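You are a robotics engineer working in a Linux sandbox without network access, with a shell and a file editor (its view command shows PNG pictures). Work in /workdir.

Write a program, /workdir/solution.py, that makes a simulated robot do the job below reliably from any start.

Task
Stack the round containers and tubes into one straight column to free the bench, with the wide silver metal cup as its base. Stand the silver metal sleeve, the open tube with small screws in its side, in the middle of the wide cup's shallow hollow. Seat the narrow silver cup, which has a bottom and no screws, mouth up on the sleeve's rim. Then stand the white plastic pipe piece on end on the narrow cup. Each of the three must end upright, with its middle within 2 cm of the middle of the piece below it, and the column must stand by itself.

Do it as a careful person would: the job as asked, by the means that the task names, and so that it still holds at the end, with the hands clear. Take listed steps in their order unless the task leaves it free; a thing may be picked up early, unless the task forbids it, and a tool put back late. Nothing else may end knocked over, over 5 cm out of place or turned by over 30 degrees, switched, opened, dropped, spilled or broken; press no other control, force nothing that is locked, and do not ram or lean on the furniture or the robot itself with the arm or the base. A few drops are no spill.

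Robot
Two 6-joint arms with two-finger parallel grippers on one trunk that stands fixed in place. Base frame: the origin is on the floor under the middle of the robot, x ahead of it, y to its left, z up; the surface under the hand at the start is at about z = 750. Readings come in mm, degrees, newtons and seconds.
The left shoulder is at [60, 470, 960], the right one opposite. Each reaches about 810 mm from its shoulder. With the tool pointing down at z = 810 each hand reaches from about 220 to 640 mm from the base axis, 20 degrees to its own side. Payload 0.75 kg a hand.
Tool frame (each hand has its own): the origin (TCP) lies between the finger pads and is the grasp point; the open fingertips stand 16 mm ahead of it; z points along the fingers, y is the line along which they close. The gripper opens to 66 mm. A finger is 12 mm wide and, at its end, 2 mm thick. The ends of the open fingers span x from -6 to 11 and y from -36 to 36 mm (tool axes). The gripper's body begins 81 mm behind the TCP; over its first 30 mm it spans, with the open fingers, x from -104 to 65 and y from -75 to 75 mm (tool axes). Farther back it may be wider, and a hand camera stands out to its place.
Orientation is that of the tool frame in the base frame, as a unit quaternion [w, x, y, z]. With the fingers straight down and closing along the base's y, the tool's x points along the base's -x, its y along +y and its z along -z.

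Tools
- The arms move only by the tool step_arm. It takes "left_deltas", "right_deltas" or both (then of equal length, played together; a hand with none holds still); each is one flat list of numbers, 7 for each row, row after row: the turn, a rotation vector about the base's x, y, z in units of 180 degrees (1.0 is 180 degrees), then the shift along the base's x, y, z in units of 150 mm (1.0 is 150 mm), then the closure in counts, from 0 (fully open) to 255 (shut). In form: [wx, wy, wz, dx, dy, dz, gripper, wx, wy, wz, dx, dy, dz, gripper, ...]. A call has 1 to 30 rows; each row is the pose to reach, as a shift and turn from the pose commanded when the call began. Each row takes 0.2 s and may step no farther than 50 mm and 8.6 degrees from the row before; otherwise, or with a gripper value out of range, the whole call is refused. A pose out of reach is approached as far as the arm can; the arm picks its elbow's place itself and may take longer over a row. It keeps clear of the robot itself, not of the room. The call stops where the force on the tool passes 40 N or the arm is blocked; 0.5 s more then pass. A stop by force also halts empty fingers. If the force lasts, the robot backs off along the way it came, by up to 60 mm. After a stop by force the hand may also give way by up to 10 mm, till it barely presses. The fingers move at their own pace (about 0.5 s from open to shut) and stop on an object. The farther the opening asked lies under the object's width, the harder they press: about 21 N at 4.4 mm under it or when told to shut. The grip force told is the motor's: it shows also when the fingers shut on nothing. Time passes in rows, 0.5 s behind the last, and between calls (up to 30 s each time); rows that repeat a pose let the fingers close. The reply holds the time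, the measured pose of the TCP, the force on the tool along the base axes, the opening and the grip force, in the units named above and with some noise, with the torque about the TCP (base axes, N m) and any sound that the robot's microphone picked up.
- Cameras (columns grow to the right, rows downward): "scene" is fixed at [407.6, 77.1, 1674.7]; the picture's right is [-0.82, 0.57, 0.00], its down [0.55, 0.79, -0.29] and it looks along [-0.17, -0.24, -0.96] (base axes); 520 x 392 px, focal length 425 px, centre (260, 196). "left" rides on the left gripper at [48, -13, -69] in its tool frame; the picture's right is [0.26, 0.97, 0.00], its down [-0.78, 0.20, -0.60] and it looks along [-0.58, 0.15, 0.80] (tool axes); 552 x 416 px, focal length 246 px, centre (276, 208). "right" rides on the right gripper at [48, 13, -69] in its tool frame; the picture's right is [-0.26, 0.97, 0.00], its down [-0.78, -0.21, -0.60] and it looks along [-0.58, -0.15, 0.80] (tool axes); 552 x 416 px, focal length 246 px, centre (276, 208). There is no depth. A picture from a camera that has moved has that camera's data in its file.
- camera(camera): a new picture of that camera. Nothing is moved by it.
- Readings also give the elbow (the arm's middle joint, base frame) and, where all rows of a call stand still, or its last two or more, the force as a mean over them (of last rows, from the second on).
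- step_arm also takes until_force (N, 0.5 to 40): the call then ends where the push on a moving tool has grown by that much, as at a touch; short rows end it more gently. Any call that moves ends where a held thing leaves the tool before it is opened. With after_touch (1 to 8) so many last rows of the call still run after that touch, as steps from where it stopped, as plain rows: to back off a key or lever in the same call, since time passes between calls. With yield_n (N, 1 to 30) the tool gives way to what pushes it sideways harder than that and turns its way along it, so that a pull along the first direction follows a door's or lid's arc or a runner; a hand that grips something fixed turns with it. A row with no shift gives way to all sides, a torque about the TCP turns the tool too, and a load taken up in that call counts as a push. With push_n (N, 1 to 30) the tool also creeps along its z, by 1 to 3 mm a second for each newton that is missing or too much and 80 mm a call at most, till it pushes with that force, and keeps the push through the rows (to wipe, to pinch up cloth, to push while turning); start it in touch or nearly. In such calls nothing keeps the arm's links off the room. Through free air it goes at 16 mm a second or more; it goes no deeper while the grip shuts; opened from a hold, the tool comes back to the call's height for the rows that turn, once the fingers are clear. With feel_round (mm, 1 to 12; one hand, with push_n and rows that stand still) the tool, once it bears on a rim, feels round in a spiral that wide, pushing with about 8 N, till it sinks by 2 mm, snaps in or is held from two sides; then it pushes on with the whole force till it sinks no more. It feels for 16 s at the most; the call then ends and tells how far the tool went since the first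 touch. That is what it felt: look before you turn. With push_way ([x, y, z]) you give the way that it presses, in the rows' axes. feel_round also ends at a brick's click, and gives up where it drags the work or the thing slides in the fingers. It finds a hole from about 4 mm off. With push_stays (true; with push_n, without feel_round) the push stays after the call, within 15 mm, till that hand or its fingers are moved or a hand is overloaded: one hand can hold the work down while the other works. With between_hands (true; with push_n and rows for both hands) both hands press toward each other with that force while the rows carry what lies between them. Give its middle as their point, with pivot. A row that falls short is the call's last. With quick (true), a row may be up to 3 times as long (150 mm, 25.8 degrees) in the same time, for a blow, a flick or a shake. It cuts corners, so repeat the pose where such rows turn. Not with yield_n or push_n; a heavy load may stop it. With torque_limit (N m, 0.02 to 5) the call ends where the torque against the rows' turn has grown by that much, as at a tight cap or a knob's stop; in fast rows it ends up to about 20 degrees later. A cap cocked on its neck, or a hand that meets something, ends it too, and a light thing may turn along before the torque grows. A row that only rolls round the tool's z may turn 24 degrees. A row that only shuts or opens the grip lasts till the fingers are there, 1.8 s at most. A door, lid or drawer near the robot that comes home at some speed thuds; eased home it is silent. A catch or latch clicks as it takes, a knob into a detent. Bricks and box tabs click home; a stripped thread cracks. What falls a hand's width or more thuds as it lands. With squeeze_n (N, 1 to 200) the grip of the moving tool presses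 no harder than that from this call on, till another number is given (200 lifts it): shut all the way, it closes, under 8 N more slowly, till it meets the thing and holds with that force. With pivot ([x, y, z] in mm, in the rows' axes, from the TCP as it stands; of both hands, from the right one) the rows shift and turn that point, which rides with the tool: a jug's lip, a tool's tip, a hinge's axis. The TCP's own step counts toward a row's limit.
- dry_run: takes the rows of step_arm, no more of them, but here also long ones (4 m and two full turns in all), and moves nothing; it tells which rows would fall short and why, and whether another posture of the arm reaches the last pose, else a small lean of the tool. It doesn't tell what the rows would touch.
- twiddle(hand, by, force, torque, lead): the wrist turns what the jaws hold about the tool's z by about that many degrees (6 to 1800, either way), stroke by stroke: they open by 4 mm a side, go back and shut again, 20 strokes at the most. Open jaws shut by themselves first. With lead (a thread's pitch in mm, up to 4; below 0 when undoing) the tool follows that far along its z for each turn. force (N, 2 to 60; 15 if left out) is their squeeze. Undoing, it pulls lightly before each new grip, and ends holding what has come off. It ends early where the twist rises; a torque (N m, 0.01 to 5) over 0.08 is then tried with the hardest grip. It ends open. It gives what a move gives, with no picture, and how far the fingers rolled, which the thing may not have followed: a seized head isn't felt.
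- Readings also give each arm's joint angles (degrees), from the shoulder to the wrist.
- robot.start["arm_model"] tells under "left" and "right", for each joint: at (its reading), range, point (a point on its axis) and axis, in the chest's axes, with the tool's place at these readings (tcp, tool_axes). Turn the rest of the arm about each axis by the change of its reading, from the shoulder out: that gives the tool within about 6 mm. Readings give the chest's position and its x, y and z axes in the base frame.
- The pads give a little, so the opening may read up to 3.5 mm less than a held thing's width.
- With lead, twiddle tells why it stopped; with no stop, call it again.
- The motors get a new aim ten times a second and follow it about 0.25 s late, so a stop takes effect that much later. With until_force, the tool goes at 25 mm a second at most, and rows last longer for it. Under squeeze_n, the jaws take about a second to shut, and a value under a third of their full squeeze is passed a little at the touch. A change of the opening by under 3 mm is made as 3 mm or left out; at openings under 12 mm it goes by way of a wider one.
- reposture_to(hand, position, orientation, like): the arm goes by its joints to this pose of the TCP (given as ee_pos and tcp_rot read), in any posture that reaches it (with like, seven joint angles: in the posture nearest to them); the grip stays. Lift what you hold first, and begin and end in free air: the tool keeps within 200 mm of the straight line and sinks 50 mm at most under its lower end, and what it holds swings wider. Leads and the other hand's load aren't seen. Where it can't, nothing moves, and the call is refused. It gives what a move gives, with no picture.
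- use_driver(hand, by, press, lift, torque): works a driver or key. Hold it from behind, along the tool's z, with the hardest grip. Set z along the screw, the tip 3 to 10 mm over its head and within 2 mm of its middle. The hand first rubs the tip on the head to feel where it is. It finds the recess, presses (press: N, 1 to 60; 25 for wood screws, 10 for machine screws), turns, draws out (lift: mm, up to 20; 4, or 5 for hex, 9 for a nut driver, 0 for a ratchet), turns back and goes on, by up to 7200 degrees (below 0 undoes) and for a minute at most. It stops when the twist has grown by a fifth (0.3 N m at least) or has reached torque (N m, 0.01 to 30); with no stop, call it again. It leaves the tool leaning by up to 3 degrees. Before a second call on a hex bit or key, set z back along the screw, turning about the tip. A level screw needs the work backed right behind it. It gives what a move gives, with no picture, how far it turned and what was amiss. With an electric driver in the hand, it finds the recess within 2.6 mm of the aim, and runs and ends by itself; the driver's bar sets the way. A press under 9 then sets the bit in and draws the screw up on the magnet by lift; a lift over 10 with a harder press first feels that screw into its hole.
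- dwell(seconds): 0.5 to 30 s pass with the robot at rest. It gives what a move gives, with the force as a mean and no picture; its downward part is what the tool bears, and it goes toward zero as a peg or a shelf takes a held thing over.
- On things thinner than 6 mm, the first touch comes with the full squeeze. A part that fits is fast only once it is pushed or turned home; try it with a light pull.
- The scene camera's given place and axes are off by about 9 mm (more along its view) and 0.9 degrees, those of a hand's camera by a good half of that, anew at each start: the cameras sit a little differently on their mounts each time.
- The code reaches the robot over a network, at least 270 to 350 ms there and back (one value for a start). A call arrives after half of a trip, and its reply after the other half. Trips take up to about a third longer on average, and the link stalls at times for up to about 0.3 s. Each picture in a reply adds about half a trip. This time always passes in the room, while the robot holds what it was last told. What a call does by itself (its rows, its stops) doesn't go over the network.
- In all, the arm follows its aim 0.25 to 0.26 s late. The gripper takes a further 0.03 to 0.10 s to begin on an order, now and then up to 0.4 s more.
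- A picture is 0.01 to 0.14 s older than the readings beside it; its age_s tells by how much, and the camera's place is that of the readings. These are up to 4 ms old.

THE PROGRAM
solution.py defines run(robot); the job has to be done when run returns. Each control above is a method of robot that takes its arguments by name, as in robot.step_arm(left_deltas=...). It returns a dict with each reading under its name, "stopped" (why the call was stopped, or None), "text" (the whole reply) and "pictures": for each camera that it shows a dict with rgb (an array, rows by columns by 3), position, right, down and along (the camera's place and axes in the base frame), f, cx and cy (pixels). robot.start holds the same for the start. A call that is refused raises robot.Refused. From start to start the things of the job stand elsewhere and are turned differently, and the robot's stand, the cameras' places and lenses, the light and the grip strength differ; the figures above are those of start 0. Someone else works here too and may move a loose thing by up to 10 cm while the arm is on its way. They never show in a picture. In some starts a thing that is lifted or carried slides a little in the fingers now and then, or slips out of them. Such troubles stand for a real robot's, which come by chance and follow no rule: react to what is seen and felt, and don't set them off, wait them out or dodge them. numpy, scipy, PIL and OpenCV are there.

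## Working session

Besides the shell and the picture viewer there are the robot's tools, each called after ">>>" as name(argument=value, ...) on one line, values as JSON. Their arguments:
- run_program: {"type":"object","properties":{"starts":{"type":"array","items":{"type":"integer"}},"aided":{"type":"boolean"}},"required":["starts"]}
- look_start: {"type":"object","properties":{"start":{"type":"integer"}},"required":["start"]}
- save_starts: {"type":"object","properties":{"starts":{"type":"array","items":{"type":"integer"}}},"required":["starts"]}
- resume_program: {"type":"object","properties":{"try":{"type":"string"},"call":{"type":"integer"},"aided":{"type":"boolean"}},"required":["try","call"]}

Start 0 reads:
clock: 0.0
left_ee_pos: [276.2, 89.9, 1057.0]
left_tcp_rot: [-0.003, 0.0, 1.0, 0.004]
left_wrist_force: [0.3, -0.7, 0.7]
left_torque: [0.02, -0.01, 0.04]
left_grip_width: 66.0
left_gripper_force: 0.1
left_joint angles: [60.4, 16.1, 0.0, 69.1, 0.1, 95.4, 60.3]
left_elbow: [130.0, 348.0, 1232.0]
right_ee_pos: [424.3, -298.6, 1055.0]
right_tcp_rot: [-0.004, -0.001, 1.0, -0.003]
right_wrist_force: [0.4, 0.1, -0.5]
right_torque: [0.0, 0.02, 0.0]
right_grip_width: 66.0
right_gripper_force: 0.1
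right_joint angles: [25.3, 8.9, 0.0, 79.8, -0.1, 92.0, 25.1]
right_elbow: [154.9, -425.0, 1247.0]
chest position: [0.3, -0.1, 960.0]
chest axes: [[1.0, -0.0002, 0.0], [0.0002, 1.0, 0.0], [0.0, 0.0, 1.0]]
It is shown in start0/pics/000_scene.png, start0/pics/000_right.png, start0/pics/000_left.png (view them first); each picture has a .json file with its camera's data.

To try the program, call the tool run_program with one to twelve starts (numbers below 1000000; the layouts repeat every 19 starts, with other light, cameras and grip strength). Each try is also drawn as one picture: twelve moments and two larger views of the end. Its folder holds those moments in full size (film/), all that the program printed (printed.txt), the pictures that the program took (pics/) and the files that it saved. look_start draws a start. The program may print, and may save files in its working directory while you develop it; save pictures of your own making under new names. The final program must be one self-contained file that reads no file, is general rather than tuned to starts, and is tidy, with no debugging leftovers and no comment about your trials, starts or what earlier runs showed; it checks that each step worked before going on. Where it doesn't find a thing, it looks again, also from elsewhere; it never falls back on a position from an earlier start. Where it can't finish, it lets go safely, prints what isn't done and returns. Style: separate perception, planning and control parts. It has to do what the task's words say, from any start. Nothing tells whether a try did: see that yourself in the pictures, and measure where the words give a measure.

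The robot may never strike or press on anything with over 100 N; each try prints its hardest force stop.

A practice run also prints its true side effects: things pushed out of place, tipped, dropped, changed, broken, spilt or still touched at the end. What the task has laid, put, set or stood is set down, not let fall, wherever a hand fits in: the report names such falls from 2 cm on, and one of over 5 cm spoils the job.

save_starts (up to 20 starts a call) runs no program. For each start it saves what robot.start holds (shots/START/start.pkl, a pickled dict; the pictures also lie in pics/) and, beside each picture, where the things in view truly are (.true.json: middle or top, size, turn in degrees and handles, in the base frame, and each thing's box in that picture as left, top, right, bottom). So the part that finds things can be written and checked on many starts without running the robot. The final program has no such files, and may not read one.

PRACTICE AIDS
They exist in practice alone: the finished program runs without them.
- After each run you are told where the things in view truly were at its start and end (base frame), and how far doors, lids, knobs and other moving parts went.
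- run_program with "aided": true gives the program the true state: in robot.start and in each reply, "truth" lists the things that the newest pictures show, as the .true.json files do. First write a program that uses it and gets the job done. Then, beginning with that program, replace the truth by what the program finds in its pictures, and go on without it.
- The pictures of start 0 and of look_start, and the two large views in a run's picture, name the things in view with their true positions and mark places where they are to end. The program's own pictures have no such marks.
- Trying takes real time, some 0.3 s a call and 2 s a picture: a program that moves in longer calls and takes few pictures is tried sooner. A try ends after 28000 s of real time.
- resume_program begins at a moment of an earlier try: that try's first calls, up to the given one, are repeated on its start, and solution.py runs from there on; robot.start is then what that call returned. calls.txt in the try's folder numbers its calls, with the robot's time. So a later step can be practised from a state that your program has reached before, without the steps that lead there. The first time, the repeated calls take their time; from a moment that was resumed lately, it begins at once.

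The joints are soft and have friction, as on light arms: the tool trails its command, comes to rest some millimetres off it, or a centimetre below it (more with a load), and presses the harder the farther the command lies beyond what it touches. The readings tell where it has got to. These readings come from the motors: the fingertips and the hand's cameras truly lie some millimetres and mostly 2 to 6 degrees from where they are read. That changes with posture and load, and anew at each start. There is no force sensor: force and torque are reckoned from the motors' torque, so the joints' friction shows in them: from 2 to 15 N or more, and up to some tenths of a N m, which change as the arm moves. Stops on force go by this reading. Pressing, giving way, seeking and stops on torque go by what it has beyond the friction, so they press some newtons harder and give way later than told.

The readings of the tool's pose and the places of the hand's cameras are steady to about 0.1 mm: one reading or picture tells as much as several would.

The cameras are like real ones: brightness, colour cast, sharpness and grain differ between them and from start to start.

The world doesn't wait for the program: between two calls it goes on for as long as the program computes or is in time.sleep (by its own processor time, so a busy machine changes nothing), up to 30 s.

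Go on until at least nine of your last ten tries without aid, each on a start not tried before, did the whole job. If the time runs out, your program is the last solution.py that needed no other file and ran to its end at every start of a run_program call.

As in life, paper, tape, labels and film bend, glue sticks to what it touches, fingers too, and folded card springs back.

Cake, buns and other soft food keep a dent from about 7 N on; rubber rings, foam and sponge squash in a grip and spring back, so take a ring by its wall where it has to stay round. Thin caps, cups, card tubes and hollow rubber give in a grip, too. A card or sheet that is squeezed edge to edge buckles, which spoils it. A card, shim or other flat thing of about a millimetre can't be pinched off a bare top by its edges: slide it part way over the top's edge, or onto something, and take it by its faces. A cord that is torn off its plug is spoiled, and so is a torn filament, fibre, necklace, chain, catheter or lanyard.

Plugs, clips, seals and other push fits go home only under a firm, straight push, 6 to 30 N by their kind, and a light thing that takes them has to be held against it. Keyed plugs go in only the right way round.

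```bash
cd /workdir; ls -laR . | head -50; cat start0/pics/*.json; nproc; free -g; python3 -c "import cv2, scipy, numpy; print(cv2.__version__, scipy.__version__, numpy.__version__)"; python3 --version
```

```text
.:
total 16
drwxr-xr-x  4 agent agent 4096 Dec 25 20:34 .
drwxr-xr-x 22 root  root  4096 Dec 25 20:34 ..
drwxr-xr-x  2 agent agent 4096 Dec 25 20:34 pics
drwxr-xr-x  3 agent agent 4096 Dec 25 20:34 start0

./pics:
total 8
drwxr-xr-x 2 agent agent 4096 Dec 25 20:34 .
drwxr-xr-x 4 agent agent 4096 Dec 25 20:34 ..

./start0:
total 12
drwxr-xr-x 3 agent agent 4096 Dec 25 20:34 .
drwxr-xr-x 4 agent agent 4096 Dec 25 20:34 ..
drwxr-xr-x 2 agent agent 4096 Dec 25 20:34 pics

./start0/pics:
total 1024
drwxr-xr-x 2 agent agent   4096 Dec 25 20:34 .
drwxr-xr-x 3 agent agent   4096 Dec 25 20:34 ..
-rw-r--r-- 1 agent agent    194 Jan  1  1970 000_left.json
-rw-r--r-- 1 agent agent 291062 Jan  1  1970 000_left.png
-rw-r--r-- 1 agent agent    195 Jan  1  1970 000_right.json
-rw-r--r-- 1 agent agent 363360 Jan  1  1970 000_right.png
-rw-r--r-- 1 agent agent    194 Jan  1  1970 000_scene.json
-rw-r--r-- 1 agent agent 365828 Jan  1  1970 000_scene.png
{"position": [229.3, 76.5, 1126.1], "right": [-0.2556, 0.9667, 0.0113], "down": [0.7793, 0.199, 0.5941], "along": [0.5721, 0.1607, -0.8043], "f": 246.4, "cx": 276.0, "cy": 208.0, "age_s": 0.046}{"position": [377.0, -287.0, 1123.7], "right": [0.254, 0.9672, -0.0081], "down": [0.7814, -0.2003, 0.591], "along": [0.57, -0.1565, -0.8066], "f": 246.4, "cx": 276.0, "cy": 208.0, "age_s": 0.047}{"position": [407.6, 77.1, 1674.7], "right": [-0.8203, 0.572, 0.0], "down": [0.5474, 0.7851, -0.2897], "along": [-0.1657, -0.2376, -0.9571], "f": 424.8, "cx": 260.0, "cy": 196.0, "age_s": 0.024}2
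               total        used        free      shared  buff/cache   available
Mem:               3           0           3           0           0           3
Swap:              0           0           0
4.12.0 1.16.1 2.3.5
Python 3.13.15
```

View /workdir/start0/pics/000_scene.png

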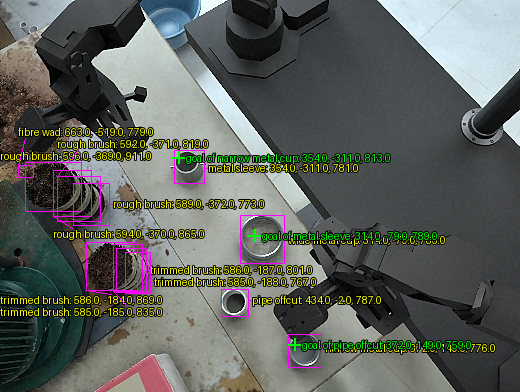

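View /workdir/start0/pics/000_right.png

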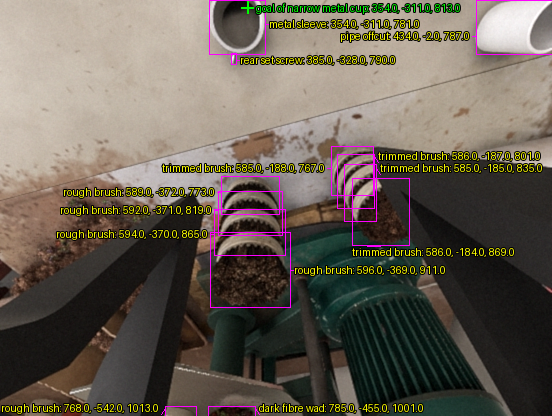

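View /workdir/start0/pics/000_left.png

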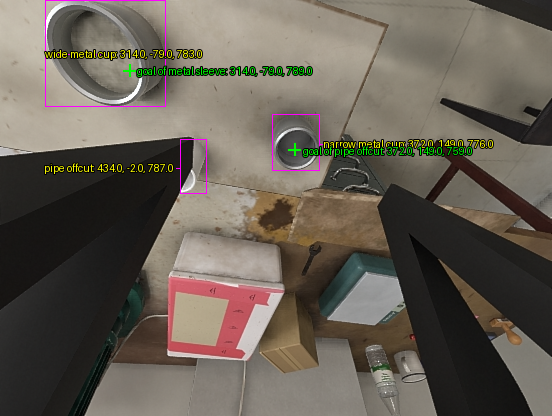

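>>> save_starts(starts=[0,1,2,3,4,5,6,7,8,9,10,11,12,13,14,15,16,17,18])

```text
shots/0: start.pkl, pics/000_scene.true.json, pics/000_right.true.json, pics/000_left.true.json
shots/1: start.pkl, pics/000_scene.true.json, pics/000_right.true.json, pics/000_left.true.json
shots/2: start.pkl, pics/000_scene.true.json, pics/000_right.true.json, pics/000_left.true.json
shots/3: start.pkl, pics/000_scene.true.json, pics/000_right.true.json, pics/000_left.true.json
shots/4: start.pkl, pics/000_scene.true.json, pics/000_right.true.json, pics/000_left.true.json
shots/5: start.pkl, pics/000_scene.true.json, pics/000_right.true.json, pics/000_left.true.json
shots/6: start.pkl, pics/000_scene.true.json, pics/000_right.true.json, pics/000_left.true.json
shots/7: start.pkl, pics/000_scene.true.json, pics/000_right.true.json, pics/000_left.true.json
shots/8: start.pkl, pics/000_scene.true.json, pics/000_right.true.json, pics/000_left.true.json
shots/9: start.pkl, pics/000_scene.true.json, pics/000_right.true.json, pics/000_left.true.json
shots/10: start.pkl, pics/000_scene.true.json, pics/000_right.true.json, pics/000_left.true.json
shots/11: start.pkl, pics/000_scene.true.json, pics/000_right.true.json, pics/000_left.true.json
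shots/12: start.pkl, pics/000_scene.true.json, pics/000_right.true.json, pics/000_left.true.json
shots/13: start.pkl, pics/000_scene.true.json, pics/000_right.true.json, pics/000_left.true.json
shots/14: start.pkl, pics/000_scene.true.json, pics/000_right.true.json, pics/000_left.true.json
shots/15: start.pkl, pics/000_scene.true.json, pics/000_right.true.json, pics/000_left.true.json
shots/16: start.pkl, pics/000_scene.true.json, pics/000_right.true.json, pics/000_left.true.json
shots/17: start.pkl, pics/000_scene.true.json, pics/000_right.true.json, pics/000_left.true.json
shots/18: start.pkl, pics/000_scene.true.json, pics/000_right.true.json, pics/000_left.true.json
```

```bash
cd /workdir; ls -R shots/0; cat shots/0/pics/*.true.json; python3 -c "
import pickle
d=pickle.load(open('shots/0/start.pkl','rb'))
for k,v in d.items():
    if k=='pictures':
        for c,p in v.items(): print(c,{a:(b.shape if hasattr(b,'shape') and a=='rgb' else b) for a,b in p.items()})
    else: print(k,repr(v))
"
```

```text
shots/0:
pics
start.pkl

shots/0/pics:
000_left.json
000_left.png
000_left.true.json
000_right.json
000_right.png
000_right.true.json
000_scene.json
000_scene.png
000_scene.true.json
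{"time_s": 0.0, "things": [{"name": "metal sleeve", "centre": [354.0, -311.0, 781.0], "size": [56.0, 55.0, 62.0], "yaw": -118.0, "tilt": 0, "foot_top_z": [750.0, 812.0]}, {"name": "wide metal cup", "centre": [314.0, -79.0, 783.0], "size": [91.0, 91.0, 66.0], "yaw": -104.0, "tilt": 0, "foot_top_z": [750.0, 816.0], "box": [45, 0, 165, 106]}, {"name": "narrow metal cup", "centre": [372.0, 149.0, 776.0], "size": [62.0, 62.0, 52.0], "yaw": -161.0, "tilt": 0, "foot_top_z": [750.0, 802.0], "box": [272, 114, 319, 170]}, {"name": "pipe offcut", "centre": [434.0, -2.0, 787.0], "size": [50.0, 49.0, 75.0], "yaw": -21.0, "tilt": 0, "foot_top_z": [750.0, 825.0], "box": [180, 139, 206, 193]}, {"name": "rough brush", "centre": [596.0, -369.0, 911.0], "size": [84.0, 84.0, 46.0], "yaw": 60.0, "tilt": 0, "foot_top_z": [888.0, 934.0]}, {"name": "rough brush", "centre": [594.0, -370.0, 865.0], "size": [84.0, 84.0, 46.0], "yaw": 10.0, "tilt": 0, "foot_top_z": [842.0, 888.0]}, {"name": "rear set screw", "centre": [385.0, -328.0, 790.0], "moves": "turns", "axis": [0.88, -0.47, 0.0], "pivot": [383.0, -327.0, 790.0], "now": 0.0, "shut_open": [0.0, 360.0]}, {"name": "trimmed brush", "centre": [586.0, -184.0, 869.0], "size": [84.0, 84.0, 34.0], "yaw": 21.0, "tilt": 0, "foot_top_z": [852.0, 886.0]}, {"name": "trimmed brush", "centre": [585.0, -185.0, 835.0], "size": [84.0, 84.0, 34.0], "yaw": -16.0, "tilt": 0, "foot_top_z": [818.0, 852.0]}, {"name": "rough brush", "centre": [592.0, -371.0, 819.0], "size": [84.0, 84.0, 46.0], "yaw": -40.0, "tilt": 0, "foot_top_z": [796.0, 842.0]}, {"name": "trimmed brush", "centre": [586.0, -187.0, 801.0], "size": [84.0, 84.0, 34.0], "yaw": -53.0, "tilt": 0, "foot_top_z": [784.0, 818.0]}, {"name": "rough brush", "centre": [589.0, -372.0, 773.0], "size": [84.0, 84.0,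 46.0], "yaw": -90.0, "tilt": 0, "foot_top_z": [750.0, 796.0]}, {"name": "trimmed brush", "centre": [585.0, -188.0, 767.0], "size": [84.0, 84.0, 34.0], "yaw": -90.0, "tilt": 0, "foot_top_z": [750.0, 784.0]}, {"name": "dark fibre wad", "centre": [785.0, -455.0, 1001.0], "corners": [[809.0, -474.0, 1003.0], [795.0, -425.0, 998.0], [770.0, -434.0, 999.0], [772.0, -480.0, 998.0]], "top_z": 1021.0}, {"name": "rough brush", "centre": [768.0, -542.0, 1013.0], "size": [84.0, 84.0, 46.0], "yaw": -70.0, "tilt": 0, "foot_top_z": [990.0, 1036.0]}, {"name": "fibre wad", "centre": [663.0, -519.0, 779.0], "corners": [[675.0, -526.0, 782.0], [671.0, -510.0, 778.0], [652.0, -511.0, 776.0], [659.0, -531.0, 782.0]], "top_z": 787.0}]}{"time_s": 0.0, "things": [{"name": "metal sleeve", "centre": [354.0, -311.0, 781.0], "size": [56.0, 55.0, 62.0], "yaw": -118.0, "tilt": 0, "foot_top_z": [750.0, 812.0], "box": [209, 0, 265, 54]}, {"name": "wide metal cup", "centre": [314.0, -79.0, 783.0], "size": [91.0, 91.0, 66.0], "yaw": -104.0, "tilt": 0, "foot_top_z": [750.0, 816.0]}, {"name": "narrow metal cup", "centre": [372.0, 149.0, 776.0], "size": [62.0, 62.0, 52.0], "yaw": -161.0, "tilt": 0, "foot_top_z": [750.0, 802.0]}, {"name": "pipe offcut", "centre": [434.0, -2.0, 787.0], "size": [50.0, 49.0, 75.0], "yaw": -21.0, "tilt": 0, "foot_top_z": [750.0, 825.0], "box": [476, 0, 552, 54]}, {"name": "rough brush", "centre": [596.0, -369.0, 911.0], "size": [84.0, 84.0, 46.0], "yaw": 60.0, "tilt": 0, "foot_top_z": [888.0, 934.0], "box": [210, 232, 290, 307]}, {"name": "rough brush", "centre": [594.0, -370.0, 865.0], "size": [84.0, 84.0, 46.0], "yaw": 10.0, "tilt": 0, "foot_top_z": [842.0, 888.0], "box": [214, 209, 285, 255]}, {"name": "rear set screw", "centre": [385.0, -328.0, 790.0], "moves": "turns", "axis":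 [0.88, -0.47, 0.0], "pivot": [383.0, -327.0, 790.0], "now": 0.0, "shut_open": [0.0, 360.0], "box": [231, 53, 236, 64]}, {"name": "trimmed brush", "centre": [586.0, -184.0, 869.0], "size": [84.0, 84.0, 34.0], "yaw": 21.0, "tilt": 0, "foot_top_z": [852.0, 886.0], "box": [352, 178, 409, 245]}, {"name": "trimmed brush", "centre": [585.0, -185.0, 835.0], "size": [84.0, 84.0, 34.0], "yaw": -16.0, "tilt": 0, "foot_top_z": [818.0, 852.0], "box": [344, 164, 376, 221]}, {"name": "rough brush", "centre": [592.0, -371.0, 819.0], "size": [84.0, 84.0, 46.0], "yaw": -40.0, "tilt": 0, "foot_top_z": [796.0, 842.0], "box": [218, 191, 282, 235]}, {"name": "trimmed brush", "centre": [586.0, -187.0, 801.0], "size": [84.0, 84.0, 34.0], "yaw": -53.0, "tilt": 0, "foot_top_z": [784.0, 818.0], "box": [337, 154, 374, 208]}, {"name": "rough brush", "centre": [589.0, -372.0, 773.0], "size": [84.0, 84.0, 46.0], "yaw": -90.0, "tilt": 0, "foot_top_z": [750.0, 796.0], "box": [221, 176, 279, 214]}, {"name": "trimmed brush", "centre": [585.0, -188.0, 767.0], "size": [84.0, 84.0, 34.0], "yaw": -90.0, "tilt": 0, "foot_top_z": [750.0, 784.0], "box": [331, 146, 373, 195]}, {"name": "dark fibre wad", "centre": [785.0, -455.0, 1001.0], "corners": [[809.0, -474.0, 1003.0], [795.0, -425.0, 998.0], [770.0, -434.0, 999.0], [772.0, -480.0, 998.0]], "top_z": 1021.0, "box": [208, 406, 255, 416]}, {"name": "rough brush", "centre": [768.0, -542.0, 1013.0], "size": [84.0, 84.0, 46.0], "yaw": -70.0, "tilt": 0, "foot_top_z": [990.0, 1036.0], "box": [165, 406, 196, 416]}, {"name": "fibre wad", "centre": [663.0, -519.0, 779.0], "corners": [[675.0, -526.0, 782.0], [671.0, -510.0, 778.0], [652.0, -511.0, 776.0], [659.0, -531.0, 782.0]], "top_z": 787.0}]}{"time_s": 0.0, "things": [{"name": "metal sleeve", "centre": [354.0, -311.0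, 781.0], "size": [56.0, 55.0, 62.0], "yaw": -118.0, "tilt": 0, "foot_top_z": [750.0, 812.0], "box": [174, 150, 204, 183]}, {"name": "wide metal cup", "centre": [314.0, -79.0, 783.0], "size": [91.0, 91.0, 66.0], "yaw": -104.0, "tilt": 0, "foot_top_z": [750.0, 816.0], "box": [240, 215, 284, 263]}, {"name": "narrow metal cup", "centre": [372.0, 149.0, 776.0], "size": [62.0, 62.0, 52.0], "yaw": -161.0, "tilt": 0, "foot_top_z": [750.0, 802.0], "box": [288, 334, 321, 367]}, {"name": "pipe offcut", "centre": [434.0, -2.0, 787.0], "size": [50.0, 49.0, 75.0], "yaw": -21.0, "tilt": 0, "foot_top_z": [750.0, 825.0], "box": [221, 289, 248, 316]}, {"name": "rough brush", "centre": [596.0, -369.0, 911.0], "size": [84.0, 84.0, 46.0], "yaw": 60.0, "tilt": 0, "foot_top_z": [888.0, 934.0], "box": [25, 162, 81, 211]}, {"name": "rough brush", "centre": [594.0, -370.0, 865.0], "size": [84.0, 84.0, 46.0], "yaw": 10.0, "tilt": 0, "foot_top_z": [842.0, 888.0], "box": [53, 170, 91, 216]}, {"name": "rear set screw", "centre": [385.0, -328.0, 790.0], "moves": "turns", "axis": [0.88, -0.47, 0.0], "pivot": [383.0, -327.0, 790.0], "now": 0.0, "shut_open": [0.0, 360.0]}, {"name": "trimmed brush", "centre": [586.0, -184.0, 869.0], "size": [84.0, 84.0, 34.0], "yaw": 21.0, "tilt": 0, "foot_top_z": [852.0, 886.0], "box": [86, 242, 137, 290]}, {"name": "trimmed brush", "centre": [585.0, -185.0, 835.0], "size": [84.0, 84.0, 34.0], "yaw": -16.0, "tilt": 0, "foot_top_z": [818.0, 852.0], "box": [113, 244, 142, 291]}, {"name": "rough brush", "centre": [592.0, -371.0, 819.0], "size": [84.0, 84.0, 46.0], "yaw": -40.0, "tilt": 0, "foot_top_z": [796.0, 842.0], "box": [57, 176, 100, 221]}, {"name": "trimmed brush", "centre": [586.0, -187.0, 801.0], "size": [84.0, 84.0, 34.0], "yaw": -53.0, "tilt": 0, "foot_top_z": [784.0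, 818.0], "box": [116, 248, 146, 292]}, {"name": "rough brush", "centre": [589.0, -372.0, 773.0], "size": [84.0, 84.0, 46.0], "yaw": -90.0, "tilt": 0, "foot_top_z": [750.0, 796.0], "box": [73, 183, 109, 225]}, {"name": "trimmed brush", "centre": [585.0, -188.0, 767.0], "size": [84.0, 84.0, 34.0], "yaw": -90.0, "tilt": 0, "foot_top_z": [750.0, 784.0], "box": [125, 252, 150, 293]}, {"name": "dark fibre wad", "centre": [785.0, -455.0, 1001.0], "corners": [[809.0, -474.0, 1003.0], [795.0, -425.0, 998.0], [770.0, -434.0, 999.0], [772.0, -480.0, 998.0]], "top_z": 1021.0}, {"name": "rough brush", "centre": [768.0, -542.0, 1013.0], "size": [84.0, 84.0, 46.0], "yaw": -70.0, "tilt": 0, "foot_top_z": [990.0, 1036.0]}, {"name": "fibre wad", "centre": [663.0, -519.0, 779.0], "corners": [[675.0, -526.0, 782.0], [671.0, -510.0, 778.0], [652.0, -511.0, 776.0], [659.0, -531.0, 782.0]], "top_z": 787.0, "box": [18, 165, 33, 177]}]}stopped None
text 'clock: 0.0\nleft_ee_pos: [276.2, 89.9, 1057.0]\nleft_tcp_rot: [-0.003, 0.0, 1.0, 0.004]\nleft_wrist_force: [0.3, -0.7, 0.7]\nleft_torque: [0.02, -0.01, 0.04]\nleft_grip_width: 66.0\nleft_gripper_force: 0.1\nleft_joint angles: [60.4, 16.1, 0.0, 69.1, 0.1, 95.4, 60.3]\nleft_elbow: [130.0, 348.0, 1232.0]\nright_ee_pos: [424.3, -298.6, 1055.0]\nright_tcp_rot: [-0.004, -0.001, 1.0, -0.003]\nright_wrist_force: [0.4, 0.1, -0.5]\nright_torque: [0.0, 0.02, 0.0]\nright_grip_width: 66.0\nright_gripper_force: 0.1\nright_joint angles: [25.3, 8.9, 0.0, 79.8, -0.1, 92.0, 25.1]\nright_elbow: [154.9, -425.0, 1247.0]\nchest position: [0.3, -0.1, 960.0]\nchest axes: [[1.0, -0.0002, 0.0], [0.0002, 1.0, 0.0], [0.0, 0.0, 1.0]]'
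clock 0.0
left_ee_pos [276.2, 89.9, 1057.0]
left_tcp_rot [-0.003, 0.0, 1.0, 0.004]
left_wrist_force [0.3, -0.7, 0.7]
left_torque [0.02, -0.01, 0.04]
left_grip_width 66.0
left_gripper_force 0.1
left_joint angles [60.4, 16.1, 0.0, 69.1, 0.1, 95.4, 60.3]
left_elbow [130.0, 348.0, 1232.0]
right_ee_pos [424.3, -298.6, 1055.0]
right_tcp_rot [-0.004, -0.001, 1.0, -0.003]
right_wrist_force [0.4, 0.1, -0.5]
right_torque [0.0, 0.02, 0.0]
right_grip_width 66.0
right_gripper_force 0.1
right_joint angles [25.3, 8.9, 0.0, 79.8, -0.1, 92.0, 25.1]
right_elbow [154.9, -425.0, 1247.0]
chest position [0.3, -0.1, 960.0]
chest axes [[1.0, -0.0002, 0.0], [0.0002, 1.0, 0.0], [0.0, 0.0, 1.0]]
scene {'position': array([ 407.6,   77.1, 1674.7]), 'right': array([-0.8203,  0.572 ,  0.    ]), 'down': array([ 0.5474,  0.7851, -0.2897]), 'along': array([-0.1657, -0.2376, -0.9571]), 'f': 424.8, 'cx': 260.0, 'cy': 196.0, 'age_s': 0.024, 'rgb': (392, 520, 3)}
right {'position': array([ 377. , -287. , 1123.7]), 'right': array([ 0.254 ,  0.9672, -0.0081]), 'down': array([ 0.7814, -0.2003,  0.591 ]), 'along': array([ 0.57  , -0.1565, -0.8066]), 'f': 246.4, 'cx': 276.0, 'cy': 208.0, 'age_s': 0.047, 'rgb': (416, 552, 3)}
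left {'position': array([ 229.3,   76.5, 1126.1]), 'right': array([-0.2556,  0.9667,  0.0113]), 'down': array([0.7793, 0.199 , 0.5941]), 'along': array([ 0.5721,  0.1607, -0.8043]), 'f': 246.4, 'cx': 276.0, 'cy': 208.0, 'age_s': 0.046, 'rgb': (416, 552, 3)}
arm_model {'left': {'at': [60.36, 16.11, 0.0, 69.11, 0.07, 95.43, 60.29], 'range': [[-175.0, 175.0], [-104.0, 70.0], [0.0, 0.0], [2.0, 178.0], [-175.0, 175.0], [-105.0, 126.0], [-175.0, 175.0]], 'point': [[60.0, 470.0, -48.0], [60.0, 470.0, 0.0], [60.0, 470.0, 0.0], [129.5, 347.9, 271.7], [228.0, 174.7, 288.4], [277.3, 88.1, 296.7], [276.6, 89.1, 192.0]], 'axis': [[0.0, 0.0, -1.0], [0.8691, 0.4945, 0.0], [0.0, 0.0, 0.0], [0.8691, 0.4945, 0.0], [-0.4928, 0.8661, -0.0834], [0.8692, 0.4945, -0.0013], [0.0067, -0.0092, 0.9999]], 'slides': [False, False, False, False, False, False, False], 'tcp': [276.0, 89.9, 97.0], 'tool_axes': [[-1.0, 0.0006, 0.0059], [0.0006, 1.0, 0.0092], [-0.0059, 0.0092, -0.9999]]}, 'right': {'at': [25.26, 8.85, 0.0, 79.77, -0.12, 92.03, 25.11], 'range': [[-175.0, 175.0], [-104.0, 70.0], [0.0, 0.0], [2.0, 178.0], [-175.0, 175.0], [-105.0, 126.0], [-175.0, 175.0]], 'point': [[60.0, -470.0, -48.1], [60.0, -470.0, 0.0], [60.0, -470.0, 0.0], [155.0, -425.2, 287.3], [335.8, -339.9, 292.0], [426.2, -297.2, 294.4], [425.2, -297.9, 189.7]], 'axis': [[0.0, 0.0, 1.0], [-0.4268, 0.9044, 0.0], [0.0, 0.0, 0.0], [-0.4268, 0.9044, 0.0], [0.9041, 0.4267, 0.024], [-0.4267, 0.9044, -0.0021], [-0.0096, -0.0068, -0.9999]], 'slides': [False, False, False, False, False, False, False], 'tcp': [424.4, -298.5, 94.7], 'tool_axes': [[-1.0, -0.0018, 0.0088], [-0.0019, 1.0, -0.0068], [-0.0088, -0.0068, -0.9999]]}}
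```

```bash
cd /workdir; mkdir -p dev; cat > dev/list.py <<'E'
import pickle, json, numpy as np, sys, glob
from PIL import Image
for s in range(19):
    d=pickle.load(open(f'shots/{s}/start.pkl','rb'))
    t=json.load(open(f'shots/{s}/pics/000_scene.true.json'))
    print(s,'L',d['left_ee_pos'],'R',d['right_ee_pos'],'cam',d['pictures']['scene']['position'],d['pictures']['scene']['along'],d['pictures']['scene']['f'],d['pictures']['left']['f'], d['pictures']['scene']['rgb'].shape,d['chest position'])
    for th in t['things']:
        if any(k in th['name'] for k in ['cup','sleeve','pipe']):
            print('    ',th['name'],th['centre'],th['size'],th['yaw'],th['tilt'],th['foot_top_z'],th.get('box'))
    print('     others:',sorted(set(th['name'] for th in t['things'] if not any(k in th['name'] for k in ['cup','sleeve','pipe']))))
E
python3 dev/list.py
python3 - <<'E'
import pickle, numpy as np
from PIL import Image
ims=[pickle.load(open(f'/workdir/shots/{s}/start.pkl','rb'))['pictures']['scene']['rgb'] for s in range(19)]
ims.append(ims[0]*0)
for k in range(2):
    sub=ims[k*9:k*9+9]
    Image.fromarray(np.vstack([np.hstack(sub[i*3:i*3+3]) for i in range(3)])).save(f'/workdir/dev/scene{k}.png')
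E
```

```text
0 L [276.2, 89.9, 1057.0] R [424.3, -298.6, 1055.0] cam [ 407.6   77.1 1674.7] [-0.1657 -0.2376 -0.9571] 424.8 246.4 (392, 520, 3) [0.3, -0.1, 960.0]
     metal sleeve [354.0, -311.0, 781.0] [56.0, 55.0, 62.0] -118.0 0 [750.0, 812.0] [174, 150, 204, 183]
     wide metal cup [314.0, -79.0, 783.0] [91.0, 91.0, 66.0] -104.0 0 [750.0, 816.0] [240, 215, 284, 263]
     narrow metal cup [372.0, 149.0, 776.0] [62.0, 62.0, 52.0] -161.0 0 [750.0, 802.0] [288, 334, 321, 367]
     pipe offcut [434.0, -2.0, 787.0] [50.0, 49.0, 75.0] -21.0 0 [750.0, 825.0] [221, 289, 248, 316]
     others: ['dark fibre wad', 'fibre wad', 'rear set screw', 'rough brush', 'trimmed brush']
1 L [340.3, 97.0, 1031.9] R [361.8, -210.6, 1054.5] cam [ 428.8 -196.7 1663.8] [-0.1599  0.1834 -0.9699] 440.1 246.4 (392, 520, 3) [0.1, -0.2, 960.1]
     metal sleeve [392.0, -281.0, 781.0] [56.0, 55.0, 62.0] -166.0 0 [750.0, 812.0] [199, 341, 226, 355]
     wide metal cup [401.0, -62.0, 783.0] [91.0, 91.0, 66.0] 145.0 0 [750.0, 816.0] [266, 231, 314, 280]
     narrow metal cup [464.0, 145.0, 776.0] [62.0, 62.0, 52.0] -173.0 0 [750.0, 802.0] [358, 185, 394, 219]
     pipe offcut [329.0, 115.0, 787.0] [50.0, 49.0, 75.0] 43.0 0 [750.0, 825.0] [304, 154, 332, 186]
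     others: ['front set screw', 'rough brush', 'trimmed brush']
2 L [321.1, 150.1, 1043.6] R [324.1, -142.8, 1020.0] cam [ 511.6   40.3 1662.6] [-0.3106 -0.0377 -0.9498] 473.3 246.4 (392, 520, 3) [-0.0, -0.1, 960.1]
     metal sleeve [331.0, -159.0, 781.0] [56.0, 55.0, 62.0] -176.0 0 [750.0, 812.0] [140, 224, 176, 260]
     wide metal cup [471.0, 69.0, 783.0] [91.0, 91.0, 66.0] 176.0 0 [750.0, 816.0] [245, 306, 299, 362]
     narrow metal cup [414.0, 185.0, 776.0] [62.0, 62.0, 52.0] -89.0 0 [750.0, 802.0] [320, 291, 359, 329]
     pipe offcut [321.0, 46.0, 787.0] [50.0, 49.0, 75.0] 24.0 0 [750.0, 825.0] [254, 231, 283, 266]
     others: ['front set screw', 'rough brush', 'trimmed brush']
3 L [324.9, 140.9, 1028.8] R [335.8, -112.4, 1044.4] cam [ -59.2  -59.  2002.8] [ 0.2787  0.0565 -0.9587] 538.5 246.4 (392, 520, 3) [-0.1, 0.1, 959.9]
     metal sleeve [306.0, -192.0, 781.0] [56.0, 55.0, 62.0] 38.0 0 [750.0, 812.0] [346, 195, 374, 224]
     wide metal cup [422.0, -20.0, 783.0] [91.0, 91.0, 66.0] -119.0 0 [750.0, 816.0] [279, 128, 317, 172]
     narrow metal cup [394.0, 213.0, 776.0] [62.0, 62.0, 52.0] 177.0 0 [750.0, 802.0] [188, 128, 216, 159]
     pipe offcut [385.0, 116.0, 787.0] [50.0, 49.0, 75.0] -57.0 0 [750.0, 825.0] [228, 138, 250, 168]
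     others: ['clamp screw', 'rear set screw', 'rough brush', 'trimmed brush']
4 L [333.3, 120.4, 1035.1] R [264.6, -119.0, 1078.6] cam [ 620.4 -128.  1982.2] [-0.3316  0.0982 -0.9383] 538.5 246.4 (392, 520, 3) [-0.0, 0.0, 960.1]
     metal sleeve [360.0, -265.0, 781.0] [56.0, 55.0, 62.0] 113.0 0 [750.0, 812.0] [147, 271, 177, 301]
     wide metal cup [289.0, -33.0, 783.0] [91.0, 91.0, 66.0] -48.0 0 [750.0, 816.0] [233, 205, 273, 251]
     narrow metal cup [375.0, 169.0, 776.0] [62.0, 62.0, 52.0] -85.0 0 [750.0, 802.0] [332, 223, 362, 255]
     pipe offcut [413.0, 46.0, 787.0] [50.0, 49.0, 75.0] -136.0 0 [750.0, 825.0] [290, 254, 315, 283]
     others: ['rough brush', 'trimmed brush']
5 L [279.1, 79.7, 1051.9] R [366.1, -255.7, 1023.8] cam [ 512.8  -29.6 1612.1] [-0.3184 -0.1095 -0.9416] 516.2 246.4 (392, 520, 3) [-0.1, -0.1, 959.9]
     metal sleeve [425.0, -223.0, 781.0] [56.0, 55.0, 62.0] -88.0 0 [750.0, 812.0] [142, 263, 183, 304]
     wide metal cup [327.0, -122.0, 783.0] [91.0, 91.0, 66.0] -85.0 0 [750.0, 816.0] [212, 214, 269, 277]
     narrow metal cup [432.0, 34.0, 776.0] [62.0, 62.0, 52.0] -87.0 0 [750.0, 802.0] [293, 316, 335, 360]
     pipe offcut [447.0, -56.0, 787.0] [50.0, 49.0, 75.0] 56.0 0 [750.0, 825.0] [240, 310, 273, 347]
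     others: ['front set screw', 'packing strip', 'rough brush', 'trimmed brush']
6 L [274.4, 94.6, 1075.8] R [265.3, -117.0, 1074.9] cam [ 605.7  -10.  1571.6] [-0.3487 -0.0598 -0.9353] 538.5 246.4 (392, 520, 3) [0.0, 0.0, 960.1]
     metal sleeve [449.0, -161.0, 781.0] [56.0, 55.0, 62.0] 140.0 0 [750.0, 812.0] [153, 261, 197, 307]
     wide metal cup [480.0, -50.0, 783.0] [91.0, 91.0, 66.0] -90.0 0 [750.0, 816.0] [212, 282, 277, 352]
     narrow metal cup [484.0, 66.0, 776.0] [62.0, 62.0, 52.0] 109.0 0 [750.0, 802.0] [301, 310, 348, 358]
     pipe offcut [396.0, 78.0, 787.0] [50.0, 49.0, 75.0] -29.0 0 [750.0, 825.0] [321, 252, 361, 297]
     others: ['rear set screw', 'trimmed brush']
7 L [339.6, 100.1, 1002.7] R [317.1, -157.5, 1046.7] cam [ 357.   266.9 1972.5] [-0.0908 -0.2823 -0.955 ] 538.5 246.4 (392, 520, 3) [-0.1, 0.1, 959.9]
     metal sleeve [369.0, -231.0, 781.0] [56.0, 55.0, 62.0] 166.0 0 [750.0, 812.0] [172, 143, 198, 174]
     wide metal cup [336.0, -51.0, 783.0] [91.0, 91.0, 66.0] 100.0 0 [750.0, 816.0] [199, 200, 240, 239]
     narrow metal cup [437.0, 130.0, 776.0] [62.0, 62.0, 52.0] 22.0 0 [750.0, 802.0] [184, 298, 214, 329]
     pipe offcut [311.0, 160.0, 787.0] [50.0, 49.0, 75.0] -27.0 0 [750.0, 825.0] [246, 295, 270, 322]
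     others: ['rough brush', 'trimmed brush']
8 L [318.6, 153.9, 1035.7] R [328.4, -133.4, 1029.5] cam [ 356.7   -3.6 1635.4] [-0.1757  0.0719 -0.9818] 502.0 246.4 (392, 520, 3) [0.0, 0.1, 960.1]
     metal sleeve [381.0, -64.0, 781.0] [56.0, 55.0, 62.0] -132.0 0 [750.0, 812.0] [205, 306, 241, 344]
     wide metal cup [249.0, -40.0, 783.0] [91.0, 91.0, 66.0] -129.0 0 [750.0, 816.0] [177, 215, 234, 273]
     narrow metal cup [399.0, 146.0, 776.0] [62.0, 62.0, 52.0] 24.0 0 [750.0, 802.0] [323, 264, 365, 302]
     pipe offcut [413.0, 46.0, 787.0] [50.0, 49.0, 75.0] 44.0 0 [750.0, 825.0] [277, 300, 311, 333]
     others: ['front set screw', 'packing strip', 'rear set screw', 'rough brush', 'small spanner', 'trimmed brush']
9 L [269.6, 107.1, 1062.4] R [314.4, -162.9, 1092.1] cam [ 239.   193.3 1664.7] [ 0.1015 -0.2743 -0.9563] 431.9 246.4 (392, 520, 3) [0.0, 0.1, 960.1]
     metal sleeve [431.0, -188.0, 781.0] [56.0, 55.0, 62.0] 18.0 0 [750.0, 812.0] [232, 111, 258, 145]
     wide metal cup [497.0, -16.0, 783.0] [91.0, 91.0, 66.0] 76.0 0 [750.0, 816.0] [165, 161, 211, 207]
     narrow metal cup [334.0, 160.0, 776.0] [62.0, 62.0, 52.0] -108.0 0 [750.0, 802.0] [213, 273, 245, 306]
     pipe offcut [393.0, -48.0, 787.0] [50.0, 49.0, 75.0] -2.0 0 [750.0, 825.0] [226, 171, 251, 204]
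     others: ['rear set screw', 'rough brush', 'trimmed brush']
10 L [279.4, 78.6, 1071.4] R [336.0, -248.7, 1036.0] cam [  -6.8 -123.5 1676.8] [ 0.3443  0.1528 -0.9263] 486.5 246.4 (392, 520, 3) [-0.0, -0.2, 960.0]
     metal sleeve [347.0, -286.0, 781.0] [56.0, 55.0, 62.0] 118.0 0 [750.0, 812.0] [388, 231, 427, 268]
     wide metal cup [454.0, 35.0, 783.0] [91.0, 91.0, 66.0] 165.0 0 [750.0, 816.0] [254, 115, 299, 169]
     narrow metal cup [300.0, 138.0, 776.0] [62.0, 62.0, 52.0] 82.0 0 [750.0, 802.0] [181, 167, 215, 206]
     pipe offcut [341.0, -39.0, 787.0] [50.0, 49.0, 75.0] -70.0 0 [750.0, 825.0] [274, 182, 302, 219]
     others: ['rear set screw', 'rough brush', 'trimmed brush']
11 L [279.3, 76.9, 1055.7] R [403.0, -261.7, 1016.9] cam [ 500.4 -172.7 1645.1] [-0.2302  0.1581 -0.9602] 425.6 246.4 (392, 520, 3) [-0.0, 0.0, 960.2]
     metal sleeve [482.0, -231.0, 781.0] [56.0, 55.0, 62.0] -79.0 0 [750.0, 812.0] [212, 304, 242, 335]
     wide metal cup [490.0, -73.0, 783.0] [91.0, 91.0, 66.0] -1.0 0 [750.0, 816.0] [273, 252, 321, 301]
     narrow metal cup [408.0, 69.0, 776.0] [62.0, 62.0, 52.0] 38.0 0 [750.0, 802.0] [312, 190, 345, 224]
     pipe offcut [372.0, -114.0, 787.0] [50.0, 49.0, 75.0] 63.0 0 [750.0, 825.0] [233, 224, 259, 254]
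     others: ['front set screw', 'packing strip', 'rough brush', 'trimmed brush']
12 L [332.2, 121.3, 1031.8] R [260.7, -127.2, 1079.1] cam [ 330.4 -102.3 1638.9] [-0.0804  0.0903 -0.9927] 538.5 246.4 (392, 520, 3) [-0.1, 0.1, 960.0]
     metal sleeve [348.0, -179.0, 781.0] [56.0, 55.0, 62.0] -148.0 0 [750.0, 812.0] [211, 312, 235, 337]
     wide metal cup [336.0, -17.0, 783.0] [91.0, 91.0, 66.0] -21.0 0 [750.0, 816.0] [265, 200, 326, 261]
     narrow metal cup [473.0, 26.0, 776.0] [62.0, 62.0, 52.0] 113.0 0 [750.0, 802.0] [355, 249, 402, 290]
     pipe offcut [358.0, 108.0, 787.0] [50.0, 49.0, 75.0] 143.0 0 [750.0, 825.0] [338, 161, 378, 200]
     others: ['front set screw', 'rough brush', 'trimmed brush']
13 L [285.3, 53.6, 1049.2] R [364.0, -287.2, 1006.9] cam [  92.6 -252.8 1643. ] [ 0.1647  0.2408 -0.9565] 538.5 246.4 (392, 520, 3) [0.0, 0.0, 960.0]
     metal sleeve [289.0, -230.0, 781.0] [56.0, 55.0, 62.0] 145.0 0 [750.0, 812.0] [324, 260, 365, 300]
     wide metal cup [382.0, -120.0, 783.0] [91.0, 91.0, 66.0] -169.0 0 [750.0, 816.0] [321, 165, 381, 227]
     narrow metal cup [312.0, 108.0, 776.0] [62.0, 62.0, 52.0] -137.0 0 [750.0, 802.0] [225, 94, 261, 138]
     pipe offcut [351.0, 6.0, 787.0] [50.0, 49.0, 75.0] 13.0 0 [750.0, 825.0] [278, 125, 310, 168]
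     others: ['front set screw', 'packing strip', 'rough brush', 'trimmed brush']
14 L [334.3, 117.1, 1009.2] R [393.4, -225.7, 1038.9] cam [ 635.1 -150.1 2020.5] [-0.2541  0.1154 -0.9603] 538.5 246.4 (392, 520, 3) [0.0, 0.2, 959.8]
     metal sleeve [502.0, -215.0, 781.0] [56.0, 55.0, 62.0] 14.0 0 [750.0, 812.0] [192, 283, 219, 311]
     wide metal cup [340.0, -55.0, 783.0] [91.0, 91.0, 66.0] 98.0 0 [750.0, 816.0] [222, 183, 262, 227]
     narrow metal cup [419.0, 174.0, 776.0] [62.0, 62.0, 52.0] -160.0 0 [750.0, 802.0] [329, 182, 359, 213]
     pipe offcut [433.0, 86.0, 787.0] [50.0, 49.0, 75.0] -175.0 0 [750.0, 825.0] [301, 202, 326, 230]
     others: ['rough brush', 'trimmed brush']
15 L [277.2, 85.5, 1085.6] R [317.1, -158.0, 1054.4] cam [ 540.5   30.5 1615.3] [-0.3533 -0.1611 -0.9215] 409.2 246.4 (392, 520, 3) [0.1, -0.1, 959.9]
     metal sleeve [290.0, -211.0, 781.0] [56.0, 55.0, 62.0] 167.0 0 [750.0, 812.0] [179, 175, 209, 210]
     wide metal cup [447.0, -95.0, 783.0] [91.0, 91.0, 66.0] -23.0 0 [750.0, 816.0] [184, 255, 233, 307]
     narrow metal cup [473.0, 75.0, 776.0] [62.0, 62.0, 52.0] -61.0 0 [750.0, 802.0] [266, 313, 300, 349]
     pipe offcut [324.0, 55.0, 787.0] [50.0, 49.0, 75.0] 128.0 0 [750.0, 825.0] [289, 240, 318, 273]
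     others: ['front set screw', 'rough brush', 'trimmed brush']
16 L [358.5, 215.6, 1063.8] R [277.2, -85.0, 1048.0] cam [ 397.9 -178.  2022.1] [-0.0486  0.1794 -0.9826] 538.5 246.4 (392, 520, 3) [0.2, 0.0, 960.1]
     metal sleeve [384.0, -198.0, 781.0] [56.0, 55.0, 62.0] -6.0 0 [750.0, 812.0] [245, 296, 271, 322]
     wide metal cup [456.0, -99.0, 783.0] [91.0, 91.0, 66.0] 169.0 0 [750.0, 816.0] [280, 253, 322, 295]
     narrow metal cup [394.0, 191.0, 776.0] [62.0, 62.0, 52.0] -54.0 0 [750.0, 802.0] [294, 133, 321, 164]
     pipe offcut [294.0, 212.0, 787.0] [50.0, 49.0, 75.0] 28.0 0 [750.0, 825.0] [258, 113, 280, 143]
     others: ['cardboard sheet', 'rough brush', 'small spanner', 'trimmed brush']
17 L [321.5, 148.9, 1030.7] R [341.2, -92.1, 990.0] cam [  75.5   18.1 1623.2] [ 0.3295 -0.0153 -0.944 ] 497.9 246.4 (392, 520, 3) [0.1, 0.1, 960.1]
     metal sleeve [334.0, -92.0, 781.0] [56.0, 55.0, 62.0] -128.0 0 [750.0, 812.0] [302, 201, 337, 242]
     wide metal cup [447.0, -27.0, 783.0] [91.0, 91.0, 66.0] 172.0 0 [750.0, 816.0] [253, 134, 299, 194]
     narrow metal cup [472.0, 83.0, 776.0] [62.0, 62.0, 52.0] -37.0 0 [750.0, 802.0] [201, 135, 236, 177]
     pipe offcut [375.0, 156.0, 787.0] [50.0, 49.0, 75.0] -45.0 0 [750.0, 825.0] [160, 186, 195, 225]
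     others: ['cardboard sheet', 'front set screw', 'packing strip', 'rear set screw', 'rough brush', 'trimmed brush']
18 L [373.7, 188.4, 1024.8] R [337.7, -107.4, 1027.8] cam [ 141.9  116.6 1657.6] [ 0.0802 -0.1547 -0.9847] 468.0 246.4 (392, 520, 3) [-0.0, 0.2, 959.9]
     metal sleeve [301.0, -143.0, 781.0] [56.0, 55.0, 62.0] -40.0 0 [750.0, 812.0] [234, 100, 264, 138]
     wide metal cup [300.0, -28.0, 783.0] [91.0, 91.0, 66.0] -57.0 0 [750.0, 816.0] [195, 143, 246, 198]
     narrow metal cup [303.0, 207.0, 776.0] [62.0, 62.0, 52.0] -65.0 0 [750.0, 802.0] [138, 264, 178, 300]
     pipe offcut [346.0, 116.0, 787.0] [50.0, 49.0, 75.0] -34.0 0 [750.0, 825.0] [144, 210, 179, 241]
     others: ['cardboard sheet', 'foam box lid', 'packing strip', 'rear set screw', 'rough brush', 'small spanner', 'trimmed brush']
```

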